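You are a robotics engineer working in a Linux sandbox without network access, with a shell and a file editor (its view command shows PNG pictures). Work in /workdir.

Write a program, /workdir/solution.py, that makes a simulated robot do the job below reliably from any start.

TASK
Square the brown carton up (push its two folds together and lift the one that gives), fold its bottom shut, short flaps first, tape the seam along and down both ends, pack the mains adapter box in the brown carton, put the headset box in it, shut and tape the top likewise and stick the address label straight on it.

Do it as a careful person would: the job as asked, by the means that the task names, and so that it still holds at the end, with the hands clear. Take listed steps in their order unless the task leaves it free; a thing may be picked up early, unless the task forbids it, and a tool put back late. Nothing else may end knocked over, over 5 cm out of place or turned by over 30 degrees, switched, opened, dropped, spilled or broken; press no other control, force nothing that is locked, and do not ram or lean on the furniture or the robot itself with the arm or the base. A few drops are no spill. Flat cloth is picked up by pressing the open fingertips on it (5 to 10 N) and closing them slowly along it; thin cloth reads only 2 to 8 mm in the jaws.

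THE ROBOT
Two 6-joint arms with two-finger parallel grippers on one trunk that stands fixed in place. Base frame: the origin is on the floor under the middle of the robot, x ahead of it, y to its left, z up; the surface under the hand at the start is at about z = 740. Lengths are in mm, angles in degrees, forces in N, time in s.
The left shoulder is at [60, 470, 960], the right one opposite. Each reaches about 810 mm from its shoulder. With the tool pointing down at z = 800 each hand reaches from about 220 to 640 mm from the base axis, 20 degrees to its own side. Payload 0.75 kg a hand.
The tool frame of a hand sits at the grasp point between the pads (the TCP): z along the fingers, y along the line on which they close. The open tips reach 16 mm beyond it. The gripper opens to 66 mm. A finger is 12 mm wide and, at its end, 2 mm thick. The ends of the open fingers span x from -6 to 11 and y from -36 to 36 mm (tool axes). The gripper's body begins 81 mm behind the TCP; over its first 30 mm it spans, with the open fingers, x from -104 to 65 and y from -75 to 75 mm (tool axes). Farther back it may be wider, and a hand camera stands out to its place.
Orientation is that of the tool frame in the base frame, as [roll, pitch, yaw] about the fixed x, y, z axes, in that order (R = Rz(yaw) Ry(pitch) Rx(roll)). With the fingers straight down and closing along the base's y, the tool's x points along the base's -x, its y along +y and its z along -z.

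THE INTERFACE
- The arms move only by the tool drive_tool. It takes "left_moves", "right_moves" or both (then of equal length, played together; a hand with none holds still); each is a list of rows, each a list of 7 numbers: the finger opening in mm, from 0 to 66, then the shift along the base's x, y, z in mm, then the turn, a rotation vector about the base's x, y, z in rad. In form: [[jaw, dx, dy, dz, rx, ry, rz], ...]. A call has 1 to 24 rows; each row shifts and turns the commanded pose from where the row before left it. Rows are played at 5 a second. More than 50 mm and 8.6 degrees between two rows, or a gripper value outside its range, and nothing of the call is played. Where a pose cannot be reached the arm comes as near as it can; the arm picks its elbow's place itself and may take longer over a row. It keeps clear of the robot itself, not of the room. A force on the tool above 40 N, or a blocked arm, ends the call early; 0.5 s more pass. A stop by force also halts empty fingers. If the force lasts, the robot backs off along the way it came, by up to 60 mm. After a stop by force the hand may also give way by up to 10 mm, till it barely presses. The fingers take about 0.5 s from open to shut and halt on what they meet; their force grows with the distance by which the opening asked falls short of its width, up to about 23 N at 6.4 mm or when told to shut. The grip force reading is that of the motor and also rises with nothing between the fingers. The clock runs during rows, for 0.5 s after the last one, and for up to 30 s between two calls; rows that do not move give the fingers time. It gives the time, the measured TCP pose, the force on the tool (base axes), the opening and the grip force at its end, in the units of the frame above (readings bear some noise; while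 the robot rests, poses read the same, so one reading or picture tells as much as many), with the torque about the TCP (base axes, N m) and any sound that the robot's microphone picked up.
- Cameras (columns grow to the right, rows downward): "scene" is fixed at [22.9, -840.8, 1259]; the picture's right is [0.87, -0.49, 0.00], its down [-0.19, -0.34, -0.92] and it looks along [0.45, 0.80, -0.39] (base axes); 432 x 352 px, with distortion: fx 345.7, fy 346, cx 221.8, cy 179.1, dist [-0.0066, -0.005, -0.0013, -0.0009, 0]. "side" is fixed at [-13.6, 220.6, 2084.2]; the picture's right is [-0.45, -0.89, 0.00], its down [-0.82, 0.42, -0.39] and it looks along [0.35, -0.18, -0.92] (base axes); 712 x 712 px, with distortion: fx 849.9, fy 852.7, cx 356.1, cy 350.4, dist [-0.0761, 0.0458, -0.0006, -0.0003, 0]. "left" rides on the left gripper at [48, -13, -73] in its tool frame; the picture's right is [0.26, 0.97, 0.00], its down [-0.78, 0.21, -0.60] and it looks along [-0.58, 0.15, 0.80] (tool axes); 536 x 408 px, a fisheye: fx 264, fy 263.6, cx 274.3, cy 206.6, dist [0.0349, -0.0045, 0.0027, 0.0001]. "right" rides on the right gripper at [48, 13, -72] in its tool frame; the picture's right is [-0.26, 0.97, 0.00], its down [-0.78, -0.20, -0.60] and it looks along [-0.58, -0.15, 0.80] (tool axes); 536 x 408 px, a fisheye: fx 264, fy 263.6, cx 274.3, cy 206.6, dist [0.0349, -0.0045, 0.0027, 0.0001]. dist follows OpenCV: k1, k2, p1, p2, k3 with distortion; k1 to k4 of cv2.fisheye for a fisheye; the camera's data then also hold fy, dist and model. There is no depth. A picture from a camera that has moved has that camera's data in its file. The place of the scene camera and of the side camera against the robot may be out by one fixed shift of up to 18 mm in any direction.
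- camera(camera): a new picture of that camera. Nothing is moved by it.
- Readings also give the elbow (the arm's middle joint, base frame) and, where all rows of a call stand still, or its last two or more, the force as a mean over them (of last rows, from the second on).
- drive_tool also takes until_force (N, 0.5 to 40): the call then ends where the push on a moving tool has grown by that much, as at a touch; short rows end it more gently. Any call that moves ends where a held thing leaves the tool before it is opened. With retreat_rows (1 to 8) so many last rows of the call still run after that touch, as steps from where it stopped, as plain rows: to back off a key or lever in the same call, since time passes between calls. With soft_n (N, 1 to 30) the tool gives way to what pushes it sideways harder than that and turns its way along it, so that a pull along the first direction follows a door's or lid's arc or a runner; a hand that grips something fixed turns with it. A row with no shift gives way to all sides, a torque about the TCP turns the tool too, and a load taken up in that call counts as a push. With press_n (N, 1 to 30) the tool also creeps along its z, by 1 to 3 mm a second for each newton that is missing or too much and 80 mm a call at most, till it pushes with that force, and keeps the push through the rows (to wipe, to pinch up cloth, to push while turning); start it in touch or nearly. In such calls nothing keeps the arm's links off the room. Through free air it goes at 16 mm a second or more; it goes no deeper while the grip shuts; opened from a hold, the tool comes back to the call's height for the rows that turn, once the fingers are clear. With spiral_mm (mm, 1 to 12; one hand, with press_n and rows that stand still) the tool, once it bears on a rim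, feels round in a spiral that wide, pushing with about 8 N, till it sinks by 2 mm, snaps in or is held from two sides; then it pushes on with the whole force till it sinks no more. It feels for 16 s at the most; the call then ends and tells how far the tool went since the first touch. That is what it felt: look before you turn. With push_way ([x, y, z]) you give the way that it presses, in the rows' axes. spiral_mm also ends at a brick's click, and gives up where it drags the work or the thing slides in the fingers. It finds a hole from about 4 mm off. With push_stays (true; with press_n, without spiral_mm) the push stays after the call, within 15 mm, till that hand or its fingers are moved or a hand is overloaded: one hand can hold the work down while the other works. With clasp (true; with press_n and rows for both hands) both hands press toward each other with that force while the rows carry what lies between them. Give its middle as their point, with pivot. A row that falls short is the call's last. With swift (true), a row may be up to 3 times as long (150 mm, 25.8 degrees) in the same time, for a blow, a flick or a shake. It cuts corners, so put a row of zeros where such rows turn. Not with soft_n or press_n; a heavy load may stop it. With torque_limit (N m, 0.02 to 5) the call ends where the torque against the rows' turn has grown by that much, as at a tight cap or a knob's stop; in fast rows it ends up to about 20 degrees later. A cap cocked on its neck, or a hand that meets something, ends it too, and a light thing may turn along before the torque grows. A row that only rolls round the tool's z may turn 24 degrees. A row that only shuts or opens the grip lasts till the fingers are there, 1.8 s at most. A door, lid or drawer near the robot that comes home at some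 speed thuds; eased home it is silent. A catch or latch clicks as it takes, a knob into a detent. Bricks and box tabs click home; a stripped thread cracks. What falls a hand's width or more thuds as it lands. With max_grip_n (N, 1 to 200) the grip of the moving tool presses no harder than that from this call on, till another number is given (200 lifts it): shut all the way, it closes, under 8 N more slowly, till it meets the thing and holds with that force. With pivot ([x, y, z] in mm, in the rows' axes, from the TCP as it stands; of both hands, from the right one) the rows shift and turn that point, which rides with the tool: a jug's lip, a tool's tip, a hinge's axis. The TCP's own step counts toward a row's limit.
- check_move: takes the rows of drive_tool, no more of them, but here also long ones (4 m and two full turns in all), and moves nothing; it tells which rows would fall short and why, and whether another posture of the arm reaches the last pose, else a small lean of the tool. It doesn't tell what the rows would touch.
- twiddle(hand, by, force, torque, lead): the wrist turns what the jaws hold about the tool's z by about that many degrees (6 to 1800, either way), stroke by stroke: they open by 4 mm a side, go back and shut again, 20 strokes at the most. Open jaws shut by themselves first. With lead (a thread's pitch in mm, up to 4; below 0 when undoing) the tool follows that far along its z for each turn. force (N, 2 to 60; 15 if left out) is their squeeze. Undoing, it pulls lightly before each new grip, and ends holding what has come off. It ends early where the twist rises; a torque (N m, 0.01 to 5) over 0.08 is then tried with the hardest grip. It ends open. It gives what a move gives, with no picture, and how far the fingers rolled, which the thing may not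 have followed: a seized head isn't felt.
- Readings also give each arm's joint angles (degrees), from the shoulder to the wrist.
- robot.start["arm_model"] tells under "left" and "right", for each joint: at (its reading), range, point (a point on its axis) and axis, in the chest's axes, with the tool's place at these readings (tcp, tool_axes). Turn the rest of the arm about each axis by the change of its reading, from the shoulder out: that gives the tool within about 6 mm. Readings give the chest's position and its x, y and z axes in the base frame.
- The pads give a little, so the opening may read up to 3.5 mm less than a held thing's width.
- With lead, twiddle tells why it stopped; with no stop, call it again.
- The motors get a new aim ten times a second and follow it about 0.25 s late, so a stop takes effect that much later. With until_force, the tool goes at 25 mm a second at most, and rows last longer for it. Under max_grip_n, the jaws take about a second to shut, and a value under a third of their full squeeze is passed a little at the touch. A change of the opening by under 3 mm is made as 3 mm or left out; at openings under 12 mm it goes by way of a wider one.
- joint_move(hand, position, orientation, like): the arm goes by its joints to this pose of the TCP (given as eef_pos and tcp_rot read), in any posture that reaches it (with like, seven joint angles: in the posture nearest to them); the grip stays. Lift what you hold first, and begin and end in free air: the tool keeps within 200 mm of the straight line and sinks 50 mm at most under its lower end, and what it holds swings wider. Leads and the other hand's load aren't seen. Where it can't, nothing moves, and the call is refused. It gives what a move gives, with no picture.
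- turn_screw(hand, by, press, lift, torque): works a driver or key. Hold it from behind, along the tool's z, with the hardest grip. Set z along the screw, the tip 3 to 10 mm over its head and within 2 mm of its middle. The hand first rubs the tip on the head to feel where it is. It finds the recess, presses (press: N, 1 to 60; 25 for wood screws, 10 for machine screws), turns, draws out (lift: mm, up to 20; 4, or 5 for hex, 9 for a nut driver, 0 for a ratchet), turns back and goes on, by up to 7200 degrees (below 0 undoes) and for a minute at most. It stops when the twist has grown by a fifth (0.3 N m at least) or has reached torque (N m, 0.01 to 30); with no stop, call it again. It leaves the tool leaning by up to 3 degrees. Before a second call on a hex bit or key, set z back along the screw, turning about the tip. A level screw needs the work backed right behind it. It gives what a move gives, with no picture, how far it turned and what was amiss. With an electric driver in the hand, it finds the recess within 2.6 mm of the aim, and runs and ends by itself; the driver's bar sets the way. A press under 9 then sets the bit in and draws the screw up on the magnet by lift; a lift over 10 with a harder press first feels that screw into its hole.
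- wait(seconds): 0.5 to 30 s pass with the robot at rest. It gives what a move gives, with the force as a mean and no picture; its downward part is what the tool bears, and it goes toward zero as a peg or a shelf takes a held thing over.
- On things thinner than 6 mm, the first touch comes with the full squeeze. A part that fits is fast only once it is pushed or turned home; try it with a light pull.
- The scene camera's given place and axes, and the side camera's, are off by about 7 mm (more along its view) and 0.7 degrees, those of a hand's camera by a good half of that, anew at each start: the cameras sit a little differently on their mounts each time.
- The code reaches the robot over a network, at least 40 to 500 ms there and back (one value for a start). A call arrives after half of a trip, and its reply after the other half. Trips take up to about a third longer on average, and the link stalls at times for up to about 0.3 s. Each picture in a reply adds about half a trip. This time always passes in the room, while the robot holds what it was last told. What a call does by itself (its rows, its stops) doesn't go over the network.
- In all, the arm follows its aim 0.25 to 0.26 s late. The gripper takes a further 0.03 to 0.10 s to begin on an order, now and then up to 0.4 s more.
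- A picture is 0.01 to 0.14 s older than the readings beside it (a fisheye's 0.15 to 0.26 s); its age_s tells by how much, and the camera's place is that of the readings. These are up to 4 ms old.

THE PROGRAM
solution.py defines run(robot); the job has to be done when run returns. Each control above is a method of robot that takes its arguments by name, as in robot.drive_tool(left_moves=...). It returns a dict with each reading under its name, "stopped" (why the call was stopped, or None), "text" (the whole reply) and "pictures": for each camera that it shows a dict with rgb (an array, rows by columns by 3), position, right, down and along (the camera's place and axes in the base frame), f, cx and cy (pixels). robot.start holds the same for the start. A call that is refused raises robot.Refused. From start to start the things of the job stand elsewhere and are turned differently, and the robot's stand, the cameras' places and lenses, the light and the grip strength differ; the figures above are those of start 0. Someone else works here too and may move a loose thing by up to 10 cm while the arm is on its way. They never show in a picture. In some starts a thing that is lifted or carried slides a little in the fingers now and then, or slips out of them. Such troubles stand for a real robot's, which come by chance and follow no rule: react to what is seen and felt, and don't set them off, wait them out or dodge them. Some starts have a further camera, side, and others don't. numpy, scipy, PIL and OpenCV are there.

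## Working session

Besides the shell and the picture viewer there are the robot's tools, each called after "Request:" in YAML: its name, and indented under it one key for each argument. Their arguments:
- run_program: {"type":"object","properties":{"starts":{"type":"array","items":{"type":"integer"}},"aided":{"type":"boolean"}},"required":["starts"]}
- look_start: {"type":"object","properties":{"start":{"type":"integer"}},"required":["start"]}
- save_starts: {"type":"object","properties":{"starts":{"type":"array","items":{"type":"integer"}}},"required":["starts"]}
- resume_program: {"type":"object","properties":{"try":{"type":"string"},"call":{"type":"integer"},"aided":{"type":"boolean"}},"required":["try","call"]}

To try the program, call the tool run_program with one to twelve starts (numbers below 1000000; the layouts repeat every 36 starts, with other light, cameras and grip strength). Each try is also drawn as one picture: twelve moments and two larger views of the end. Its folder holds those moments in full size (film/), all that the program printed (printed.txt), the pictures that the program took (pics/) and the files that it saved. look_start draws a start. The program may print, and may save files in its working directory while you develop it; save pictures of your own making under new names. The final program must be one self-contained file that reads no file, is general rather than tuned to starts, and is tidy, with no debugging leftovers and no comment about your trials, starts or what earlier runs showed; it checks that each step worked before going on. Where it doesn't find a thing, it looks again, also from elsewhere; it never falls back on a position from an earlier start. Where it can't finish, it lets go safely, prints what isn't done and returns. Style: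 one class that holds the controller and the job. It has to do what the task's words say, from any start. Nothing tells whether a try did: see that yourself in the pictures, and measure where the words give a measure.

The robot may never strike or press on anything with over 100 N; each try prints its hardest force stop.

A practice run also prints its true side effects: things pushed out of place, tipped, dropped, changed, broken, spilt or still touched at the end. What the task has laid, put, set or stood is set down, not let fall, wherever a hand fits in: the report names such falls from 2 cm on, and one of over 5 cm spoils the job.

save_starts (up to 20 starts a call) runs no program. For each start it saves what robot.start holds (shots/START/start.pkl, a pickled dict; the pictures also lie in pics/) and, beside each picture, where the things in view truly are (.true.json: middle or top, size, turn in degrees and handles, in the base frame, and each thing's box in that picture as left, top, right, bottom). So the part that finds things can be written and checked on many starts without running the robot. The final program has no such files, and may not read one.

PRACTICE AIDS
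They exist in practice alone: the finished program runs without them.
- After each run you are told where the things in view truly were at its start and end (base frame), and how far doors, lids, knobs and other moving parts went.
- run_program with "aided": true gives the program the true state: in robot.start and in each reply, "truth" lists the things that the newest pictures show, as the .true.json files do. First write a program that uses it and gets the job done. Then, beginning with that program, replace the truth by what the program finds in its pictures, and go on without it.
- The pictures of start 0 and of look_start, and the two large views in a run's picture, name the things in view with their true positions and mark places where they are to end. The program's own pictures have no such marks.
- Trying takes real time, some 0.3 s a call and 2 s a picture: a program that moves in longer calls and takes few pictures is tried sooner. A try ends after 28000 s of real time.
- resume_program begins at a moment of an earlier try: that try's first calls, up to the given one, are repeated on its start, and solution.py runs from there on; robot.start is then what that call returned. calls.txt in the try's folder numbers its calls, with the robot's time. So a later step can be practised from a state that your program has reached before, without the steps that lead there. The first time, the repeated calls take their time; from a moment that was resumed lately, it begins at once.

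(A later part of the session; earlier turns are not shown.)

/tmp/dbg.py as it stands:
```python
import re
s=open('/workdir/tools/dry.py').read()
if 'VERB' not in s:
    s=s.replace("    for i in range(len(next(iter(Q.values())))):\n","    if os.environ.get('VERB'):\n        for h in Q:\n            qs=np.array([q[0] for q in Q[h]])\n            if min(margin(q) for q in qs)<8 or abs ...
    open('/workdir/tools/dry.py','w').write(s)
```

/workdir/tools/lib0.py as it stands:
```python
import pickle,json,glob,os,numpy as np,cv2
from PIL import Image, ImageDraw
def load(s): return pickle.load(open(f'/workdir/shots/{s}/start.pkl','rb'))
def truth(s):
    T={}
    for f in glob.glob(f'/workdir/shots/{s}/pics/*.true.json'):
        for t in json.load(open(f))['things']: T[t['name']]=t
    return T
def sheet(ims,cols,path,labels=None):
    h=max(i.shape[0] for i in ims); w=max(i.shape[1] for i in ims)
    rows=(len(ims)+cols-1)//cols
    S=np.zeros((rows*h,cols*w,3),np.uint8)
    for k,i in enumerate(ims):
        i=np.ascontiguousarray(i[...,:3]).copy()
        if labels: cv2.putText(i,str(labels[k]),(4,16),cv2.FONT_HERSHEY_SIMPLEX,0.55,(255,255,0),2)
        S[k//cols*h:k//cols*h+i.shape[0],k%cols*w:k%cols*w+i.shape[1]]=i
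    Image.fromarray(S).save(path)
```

```bash
cd /workdir; cat tools/dbg.py
```

```text
"""dev subclass: logs pictures+truth, checkpoints, watchdog"""
import sys,os,pickle,time,glob,threading,traceback; sys.path.insert(0,'/workdir/src')
import main; from main import *
np.set_printoptions(precision=1,suppress=True,linewidth=200)
def watchdog(limit):
    def end(): print('WATCHDOG'); sys.stdout.flush(); os._exit(3)
    t=threading.Timer(limit,end); t.daemon=True; t.start()
class Spy:
    def __init__(s,robot,owner): s._r=robot; s._o=owner; s.start=robot.start; s.Refused=robot.Refused
    def __getattr__(s,n):
        def call(**k):
            r=getattr(s._r,n)(**k); s._o.calls+=1
            for t in r.get('truth') or []: s._o.T[t['name'].replace('brown carton ','').replace('brown ','')]=dict(t,t=r.get('time_s',s._o.reading['time_s']))
            return r
        return call
class Dbg(Packer):
    def __init__(s,robot,limit=900,load=None):
        watchdog(limit); s.T={}; s.calls=0; s.n=0; s.log=open('log.txt','w',buffering=1)
        if load is None: pickle.dump(robot.start,open('start.pkl','wb')); super().__init__(Spy(robot,s))
        else: s.restore(robot,load)
    def restore(s,robot,load):
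        s.__dict__.update(pickle.load(open(glob.glob('/workdir/runs/%s/ck_%s.pkl'%load)[0],'rb'))); s.robot=Spy(robot,s); s.reading=robot.start
    def ck(s,name):
        pickle.dump({k:v for k,v in s.__dict__.items() if k not in('robot','reading','log','trace','pics')},open('ck_%s.pkl'%name,'wb')); s.say('ck',name,'call',s.calls)
    def say(s,*a): print('%4.0f'%s.reading['time_s'],*a,file=s.log)
    def develop(s,hand,rgb,read):
        v=super().develop(hand,rgb,read); s.n+=1; v['n']=s.n
        pickle.dump(dict(hand=hand,rgb=cv2.imencode('.png',np.ascontiguousarray(rgb))[1],read=read,T=dict(s.T),t=s.reading['time_s'],by=[f.name for f in traceback.extract_stack() if f.filename.endswith('main.py')],
            state={k:getattr(s,k) for k in('offset','mount','tint','top','carton','things','grip')}),open('v%03d.pkl'%s.n,'wb'))
        return v
    # ---- truth logging
    G=(np.eye(2),np.zeros(2),0.)
    def mine(s,p): R,t,dy=s.G; return np.r_[R@vec(*p[:2])+t,p[2]+dy]
    def true_carton(s):
        T=s.T; c=(vec(*T['carton']['centre'])+vec(*T['back wall']['centre']))/2
        return s.mine(np.r_[c[:2],T['carton']['yaw']]),c[2]
    def flaps(s): return ' '.join('%s%.0f'%(''.join(w[0] for w in k.split()[:2]),v['now']) for k,v in sorted(s.T.items(),key=lambda kv:kv[0].split()[1:]+[kv[0]]) if 'now' in v and ('flap' in k or k=='left wall') and abs(v['now'])>2.5)
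    def shot(s,tag,cams=('scene',)):
        if s.trial is not None: return
        for c in cams:
            if c in s.robot.start["pictures"] or c!="side": cv2.imwrite('s%03d_%s_%s.jpg'%(s.calls,tag,c),s.robot.camera(camera=c)['pictures'][c]['rgb'][...,::-1])
        try: c,z=s.true_carton(); s.say(' .',tag,c,'z%.0f'%z,'tilt',s.T['carton']['tilt'],s.flaps(),s.heard[-60:]); s.heard=''
        except KeyError: s.say(' .',tag)
    def calibrate(s,views):
        super().calibrate(views)
        if 'back wall' in s.T:
            c=s.true_carton()[0]; dy=wrap(s.carton[2]-c[2],180); R=rot(Z,dy)[:2,:2]; s.G=(R,s.carton[:2]-R@c[:2],dy); s.say('calib',s.offset,'gauge',s.G[1],'%.1f'%dy)
    def look_at_carton(s,*a,**k):
        try: return super().look_at_carton(*a,**k)
        finally:
            try: c,z=s.true_carton(); e=s.carton[:3]-c; e[2]=wrap(e[2],180); s.say('look',s.carton.round(),'err',e,'z%.0f'%z,s.flaps(),'fit',s.lastfit)
            except KeyError: s.say('look',s.carton.round(),'fit',s.lastfit)
    def fit(s,*a,**k): r=super().fit(*a,**k); s.lastfit=(r[1],round(r[2],2)); return r
    def find(s,name,*a,**k):
        p=super().find(name,*a,**k); t=s.T.get('blue tape gun' if name==GUN else name)
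        e=None if p is None or t is None else p-s.mine(vec(*t['centre'][:2],t['yaw']+90*(name==LABEL)))
        if e is not None: e[2]=wrap(e[2],180)
        s.say('find',name,p,'err',e,s.lastfit); return p
    def inspect_tape(s):
        r=super().inspect_tape(); s.say('tape',*[''.join('?' if x!=x else str(int(np.clip(x*20+.5,0,9))) for x in a) for a in r],s.flaps(),s.lastfit); return r
    def make_plan(s): t=time.process_time(); r=super().make_plan(); s.say('plan',s.plan,'edge',s.edge,'cpu %.0f'%(time.process_time()-t)); return r
    def measure_grip(s):
        try: super().measure_grip()
        finally:
            p,R=s.grip; s.say('grip',p,'beta %.1f'%math.degrees(math.asin(R[0,2])),'y',R[:,1].round(2).tolist(),s.lastfit)
    trace=(); pics=('scene',)
    def play(s,paths,**k):
        try: super().play(paths,**k)
        finally:
            st=[f for f in traceback.extract_stack() if f.filename.endswith('main.py')]; w=[f for f in st if f.name in s.trace]
            if w:
                loc=lambda v:np.array([v@s.along,v@s.across,v[2]]).round().astype(int)
                def one(h):
                    p,R=s.tool(h); return '%s tip%s lag%s F%s g%.1f'%(h[0],loc(s.fingertip(h)-s.at(0,0,0)),loc(p+R@TIP-s.fingertip(h)),loc(vec(*s.reading[h+'_ft_force'])),s.gap(h))
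                s.say('  L%d'%w[-1].lineno,' | '.join(map(one,paths)))
                if s.pics: s.shot('L%d'%w[-1].lineno,s.pics)
    def go(s,first=0,last=99):
        for i,(name,step) in list(enumerate(s.steps()))[first:last+1]:
            try: step()
            except Exception as e:
                s.say('FAIL',i,name,repr(e),[(f.name,f.lineno) for f in traceback.extract_tb(e.__traceback__) if f.filename.endswith('main.py')]); print('FAIL',i,name,repr(e)[:200]); s.shot('fail',('scene','side')); return
            s.ck(str(i))
        print('done cpu %.0f'%time.process_time())
def hook(name):
    def f(s,*a,**k):
        r=getattr(Packer,name)(s,*a,**k); s.shot(name); return r
    setattr(Dbg,name,f)
for name in'drag_motion push_folds stand_motion hold_flaps_shut take_gun tape_motion take_box pull_label'.split(): hook(name)
```

```bash
cd /workdir; for r in 083_start17 083_start31 083_start0; do echo $r; for f in start.pkl $(ls -tr runs/$r | grep ck_); do stat -c '%y' runs/$r/$f | cut -c12-19 | tr '\n' ' '; done; echo; done; grep ' ck ' runs/083_start17/log.txt | tr '\n' ';'; echo; cat runs/083_start17/printed.txt; uptime; ps aux --sort=-%cpu | head -5 | cut -c1-150; free -g | head -2; df -h /workdir | tail -1; cat tools/mock.py; cat tools/sh.py
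```

```text
083_start17
10:02:16 10:02:51 10:03:17 10:04:03 10:04:34 10:05:02 10:05:20 10:06:21 10:08:37 10:09:20 10:09:40 10:10:15 10:11:01 10:11:25 10:12:42 10:15:04 10:16:10 
083_start31
10:02:15 10:02:47 10:03:39 10:04:26 10:04:55 10:05:17 10:05:35 10:06:29 10:08:33 10:09:16 10:09:33 10:10:12 10:10:51 10:11:17 10:12:32 10:14:48 10:15:51 
083_start0
10:02:12 10:02:44 10:03:08 10:03:49 10:04:15 10:04:42 10:05:05 10:06:00 
  33 ck 0 call 25;  62 ck 1 call 36; 114 ck 2 call 65; 148 ck 3 call 79; 174 ck 4 call 89; 196 ck 5 call 98; 261 ck 6 call 126; 386 ck 7 call 171; 440 ck 8 call 194; 458 ck 9 call 206; 495 ck 10 call 228; 539 ck 11 call 252; 562 ck 12 call 261; 626 ck 13 call 289; 751 ck 14 call 334; 835 ck 15 call 381;
done cpu 13
 10:29:09 up 13:53,  0 users,  load average: 0.00, 0.00, 0.00
USER       PID %CPU %MEM    VSZ   RSS TTY      STAT START   TIME COMMAND
agent     9620  5.0  0.0   5864  3076 ?        S    10:29   0:00 bash /dev/fd/3
root      8138  0.2  0.0      0     0 ?        I    09:15   0:10 [kdamond.0]
root         1  0.2  0.3  65936 13816 ?        S<Ll Dec24   1:55 /process_api --firecracker-init --addr 0.0.0.0:2024 --max-ws-buffer-size 32768 --bloc
               total        used        free      shared  buff/cache   available
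Mem:               3           0           3           0           0           3
/dev/vda        252G  3.6G   78G   5% /
"""offline rehearsal of the plan on the 36 layouts"""
import sys; sys.path.insert(0,'/workdir/tools')
from rep import *
LOUD=os.environ.get('LOUD'); LAY=pickle.load(open('/workdir/tools/layouts.pkl','rb'))
class M(Packer):
    loud=False
    def imagine(s,hand,w,like):
        if s.loud:
            q,sl=s.solve(hand,*w[:2],like); st=sl+max(0,6-s.margin(hand,q))+.7*max(0,17-abs(q[4])); r={n[:9]:round(r) for n,r in s.clearances(s.hand_points(hand,q,w[2])).items() if r<(3 if n=='stand' else 15) and n not in BOXES}
            if st>2 or r: print('   ',[(f.name,f.lineno) for f in traceback.extract_stack() if f.filename.endswith('main.py') and f.name not in('move','swing','both','push','roll')][-1],hand,q.round(),'slack',sl,r)
        super().imagine(hand,w,like)
    def choose(s,options,motion,dislike=lambda o:0,**k):
        o,p=super().choose(options,motion,dislike,**k); s.loud=LOUD; c=s.rehearse(lambda:motion(o),**k)[0]; s.loud=False
        s.out.append((motion.__name__,o,c,{n:round(r) for n,r in s.clearances(p).items() if r<15 and n not in BOXES})); return o,p
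def mock(n):
    st=pickle.load(open('/workdir/shots/%d/start.pkl'%n,'rb'))
    class R: start=st; Refused=RuntimeError
    s=M(R()); s.out=[]; L=LAY[n]; T={k.replace('brown ',''):v for k,v in L['T'].items()}; s.edge=L['edge']; s.things=true_things(T); f=true_flat(T); s.assume(np.r_[f,2],None)
    if GUN not in s.things: s.things[GUN]=vec(s.edge+185,f[1]-335,0)
    ys=np.arange(-800,560,10); s.backdrop=ys,np.where(abs(ys-f[1])<230,max(s.edge+390,540),1000.)
    return s
if __name__=='__main__':
    for n in map(int,sys.argv[1:]) if sys.argv[1:] else range(36):
        s=mock(n); t=time.process_time()
        try: room=s.make_plan()
        except RuntimeError as e: print(n,e); room=None
        print(n,'%.0fs'%(time.process_time()-t),' '.join('%s%s%s'%(a[:2],','.join('%.0f'%x for x in o),' !%.0f%s'%(c,d or '') if c>2.5 else '') for a,o,c,d in s.out),'park' ,[k[0] for k,r in s.clearances(room).items() if k in BOXES and r<12] if room is not None else '',flush=True)
"""sh.py RUN pattern cols width : sheet of dev snapshots"""
import sys,glob,cv2,numpy as np,os
fs=sorted(f for p in sys.argv[2].split(',') for f in glob.glob('/workdir/runs/%s/%s'%(sys.argv[1],p))); c,W=int(sys.argv[3]),int(sys.argv[4]); ims=[]
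crop=[float(x)/100 for x in sys.argv[5].split(',')] if len(sys.argv)>5 else (0,0,1,1)
for f in fs:
    im=cv2.imread(f); h,w=im.shape[:2]; im=im[int(crop[1]*h):int(crop[3]*h),int(crop[0]*w):int(crop[2]*w)]; im=cv2.resize(im,(W,W*im.shape[0]//im.shape[1]),interpolation=cv2.INTER_AREA if im.shape[1]>W else cv2.INTER_CUBIC)
    cv2.putText(im,f.split('/')[3].split('start')[1]+' '+os.path.basename(f)[:-4],(3,14),0,.5,(0,0,255),1); ims.append(im)
H=max(i.shape[0] for i in ims); ims=[np.vstack([i,np.zeros((H-i.shape[0],W,3),np.uint8)]) for i in ims]; ims+=[ims[0]*0]*(-len(ims)%c)
cv2.imwrite('/workdir/view/a.png',np.vstack([np.hstack(ims[i:i+c]) for i in range(0,len(ims),c)]))
```

```bash
cd /workdir; grep -h -E 'tape |grip' runs/083_start17/log.txt runs/083_start31/log.txt | cut -c1-170; grep -h -E 'look' runs/083_start17/log.txt | cut -c1-170; grep -h -E 'plan|find' runs/083_start12/log.txt | cut -c1-250; cat tools/rep.py; cat tools/vv.py
```

```text
  33 find tape gun [ 392.2 -419.3    9.2] err [ 0.7 -1.7  0.2] (288, 0.95)
 272 find tape gun [ 392.7 -418.9    9. ] err [ 1.2 -1.2 -0. ] (85, 0.94)
 300 grip [-45.4 -16.5  -7.5] beta 50.5 y [-0.04, -1.0, 0.02] (62, 0.65)
 386 tape 999999999999999999999 99999999999820000 99999999999510000 bb90 fb90 lb90 rb90 lw92 (198, 0.81)
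 637 find tape gun [ 398.3 -414.9   15.5] err [ 0.8 -1.1  0.5] (86, 0.95)
 664 grip [-46.7 -16.5  -9.3] beta 49.2 y [-0.03, -1.0, 0.02] (56, 0.65)
 751 tape 999999999999999999999 99999999999999888 99999999999999998 bb90 fb90 lb90 rb90 bt90 ft90 lt90 rt90 lw92 (190, 0.86)
  28 find tape gun [ 542.8 -448.2   32.4] err [2.4 0.4 1. ] (71, 0.22)
 271 find tape gun [ 543.8 -447.6   31.7] err [3.4 1.  0.4] (85, 0.94)
 295 grip [-44.9 -16.5 -12.4] beta 48.2 y [-0.01, -1.0, 0.0] (59, 0.76)
 374 tape 999999999999999999999 30000000000000000 99999999897101000 bb90 fb90 lb90 rb90 lw92 (219, 0.9)
 605 find tape gun [ 550.5 -450.8   30.6] err [4.1 1.8 0.3] (86, 0.95)
 629 grip [-49.  -16.5 -10.1] beta 48.0 y [-0.05, -1.0, 0.02] (53, 0.55)
 710 tape 100000000000000101099 21001111001011111 99999999999999899 bb90 fb90 lb90 rb90 bt90 ft90 lt90 rt90 lw92 (205, 0.92)
  77 look [332. -77. -91.   2.   0.   0.   0.   0.] err [-1.   0.5 -0.2] z746  fit (269, 0.98)
 114 look [333. -68. -91.  24.  -0.  -0.  -0.   0.] err [-0.7  1.3 -0.1] z774 lw24 fit (206, 0.94)
 148 look [327.  -4. -89.  15.   0.   0.   0.  -0.] err [ 1.5 -0.6  0.6] z866 lw15 fit (180, 0.93)
 174 look [356. -98. -51.  70.  -1.   1.   1.   1.] err [1.7 0.1 0.5] z866 lw70 fit (206, 0.91)
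 196 look [356. -99. -46.  90.  -1.  56.   1.  56.] err [3.2 0.1 0.4] z866 lb52 rb53 lw89 fit (255, 0.89)
 261 look [ 364. -102.  -43.   92.   84.   90.   89.   90.] err [ 2.6  2.  -0.1] z866 bb90 fb90 lb90 rb90 lw92 fit (245, 0.96)
 403 look [357. -39. -92.  92.  85.  90.  89.  90.] err [-0.  -0.2  0.3] z866 bb90 fb90 lb90 rb90 lw92 fit (227, 0.92)
 440 look [360. -39. -90.  88.   0.  -1.   1.   1.] err [ 2.5 -0.4 -0.3] z792 bb90 fb90 lb90 rb90 lw92 fit (185, 0.94)
 458 look [366. -35. -89.  87. -12.  -1.  -9.   0.] err [ 2.2  1.1 -0.3] z792 bb90 fb90 lb90 rb90 bt-10 ft-10 lw92 fit (199, 0.92)
 495 look [367. -35. -89.  88. -11.  -1.  -9.   1.] err [ 2.8  0.9 -0.2] z792 bb90 fb90 lb90 rb90 bt-10 ft-10 lw92 fit (198, 0.93)
 539 look [367. -35. -89.  88. -10.  -1.  -9.   1.] err [2.6 0.5 0.6] z792 bb90 fb90 lb90 rb90 bt-10 ft-10 lw92 fit (193, 0.9)
 562 look [ 370. -100.  -47.   88.  -12.   56.  -10.   57.] err [ 2.8 -0.1  0.2] z792 bb90 fb90 lb90 rb90 bt-10 ft-10 lt52 rt53 lw92 fit (234, 0.88)
 626 look [ 382. -102.  -41.   88.   89.   90.   86.   90.] err [ 2.5  3.3 -0.3] z792 bb90 fb90 lb90 rb90 bt90 ft90 lt90 rt90 lw92 fit (254, 0.99)
 835 look [ 382. -105.  -41.   88.   89.   90.   86.   90.] err [ 1.9  0.8 -0.1] z792 bb90 fb90 lb90 rb90 bt90 ft90 lt90 rt90 lw92 fit (223, 0.82)
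  30 find mains adapter box [390.   11.4  44.7] err [-0.7 -0.  -0.3] (107, 0.7)
  30 find headset box [401.9 139.3  -1.2] err [ 0.9  2.  -1.2] (97, 0.93)
  30 find address label [528.4 105.3  -6.9] err [1.  0.2 0.1] (206, 0.77)
  30 find tape gun [ 442.7 -647.4   -6.8] err [-0.8  0.2  0.1] (300, 0.91)
  30 plan {'bottom': array([360., -95., -48.]), 'packing': array([360., -40., -90.]), 'top': array([375., -95., -48.,   0.]), 'opening': array([-80.,  80.,  30.,   5.]), 'standing': array([375., -90.])} edge 230.0 cpu 7
  45 find mains adapter box [391.   14.9  44.4] err [ 0.2  3.5 -0.6] (63, 1.0)
"""offline replay helpers"""
import sys; sys.path.insert(0,'/workdir/tools')
from dbg import *
from lib0 import sheet
def opened(run,upto=None,state=True):
    d=glob.glob('/workdir/runs/%s'%run)[0]; n=int(d.split('start')[-1])%36
    st=pickle.load(open(d+'/start.pkl' if os.path.exists(d+'/start.pkl') else '/workdir/shots/%d/start.pkl'%n,'rb'))
    class R: start=st; Refused=RuntimeError
    s=Packer(R()); s.dir=d; return s
def record(s,i): return pickle.load(open(s.dir+'/v%03d.pkl'%i,'rb'))
def view(s,i,state=False):
    r=record(s,i)
    if state:
        S=r['state']; s.offset,s.mount,s.things,s.grip=S['offset'],S['mount'],S['things'],S['grip']; s.tint=dict(S['tint']); s.assume(S['carton'],S['top'])
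    rgb=cv2.imdecode(r['rgb'],1); v=s.develop(r['hand'],rgb,r['read']); v['rgb']=rgb; v['rec']=r; v['n']=i; return v
def draw(s,v,parts=(),colour=None,W=480,crop=None):
    im=cv2.remap(v['rgb'],*s.lens[v['hand']],cv2.INTER_LINEAR); im=(255*(im/255.)**.8).astype(np.uint8)
    if colour: L=s.colour(v,colour); im=(im*.5+np.stack([np.maximum(L,0),0*L,np.maximum(-L,0)],-1)*127).astype(np.uint8)
    for k,P in enumerate(parts):
        px=s.project(np.vstack([p for _,p in P]),s.eye(v))
        for c,(m,h) in s.outlines(P,px).items(): cv2.drawContours(im,cv2.findContours(m,cv2.RETR_LIST,cv2.CHAIN_APPROX_NONE)[0],-1,[(255,255,0),(0,255,255),(255,0,255)][k%3],1)
    if crop: im=im[crop[1]:crop[3],crop[0]:crop[2]]
    return cv2.resize(im,(W,W*im.shape[0]//im.shape[1]),interpolation=cv2.INTER_AREA)
def true_things(T):
    o={}
    for n,k,d in((ADAPTER,ADAPTER,0),(HEADSET,HEADSET,0),(LABEL,LABEL,90),(GUN,'blue tape gun',0)):
        if k in T: o[n]=vec(*T[k]['centre'][:2],T[k]['yaw']+d)
    return o
def true_flat(T): c=T['carton']; return np.r_[(vec(*c['centre'])+75*heading(c['yaw']))[:2],c['yaw']]
def gauge(s,V,T):
    """rigid map truth -> my frame from flat carton, boxes, label"""
    TT=true_things(T); a=[true_flat(T)[:2]]; b=[s.carton[:2]]; dy=wrap(s.carton[2]-true_flat(T)[2],180)
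    R=rot(Z,dy)[:2,:2]; t=b[0]-R@a[0]
    return lambda p:np.r_[R@p[:2]+t,p[2]+dy]
"""vv.py RUN views(comma) colour|- cols W : views with the carton state of the NEXT view (fitted) or truth"""
import sys; sys.path.insert(0,'/workdir/tools')
from rep import *
s=opened(sys.argv[1]); ims=[]; col=None if sys.argv[3]=='-' else sys.argv[3]; c,W=int(sys.argv[4]),int(sys.argv[5]); crop=[int(x) for x in sys.argv[6].split(',')] if len(sys.argv)>6 else (60,20,660,420)
for i in map(int,sys.argv[2].split(',')):
    v=view(s,i,True); parts=[]
    if s.carton is not None and 'look_at_carton' in v['rec']['by']:
        p,a,sh=s.fit([v],s.carton_shape,s.carton,vec(15,15,6,5,5,5,5,5),(36,24,14,8,5,4,4)); parts=[s.carton_shape(p)]; print(i,v['hand'],p.round(),a,round(sh,2))
    else: print(i,v['hand'],v['rec']['by'][-3:])
    im=draw(s,v,parts,col,W,crop); cv2.putText(im,str(i),(3,14),0,.5,(255,0,0),1); ims.append(im)
ims+=[ims[0]*0]*(-len(ims)%c)
cv2.imwrite('/workdir/view/a.png',np.vstack([np.hstack(ims[i:i+c]) for i in range(0,len(ims),c)])[...,::-1])
```

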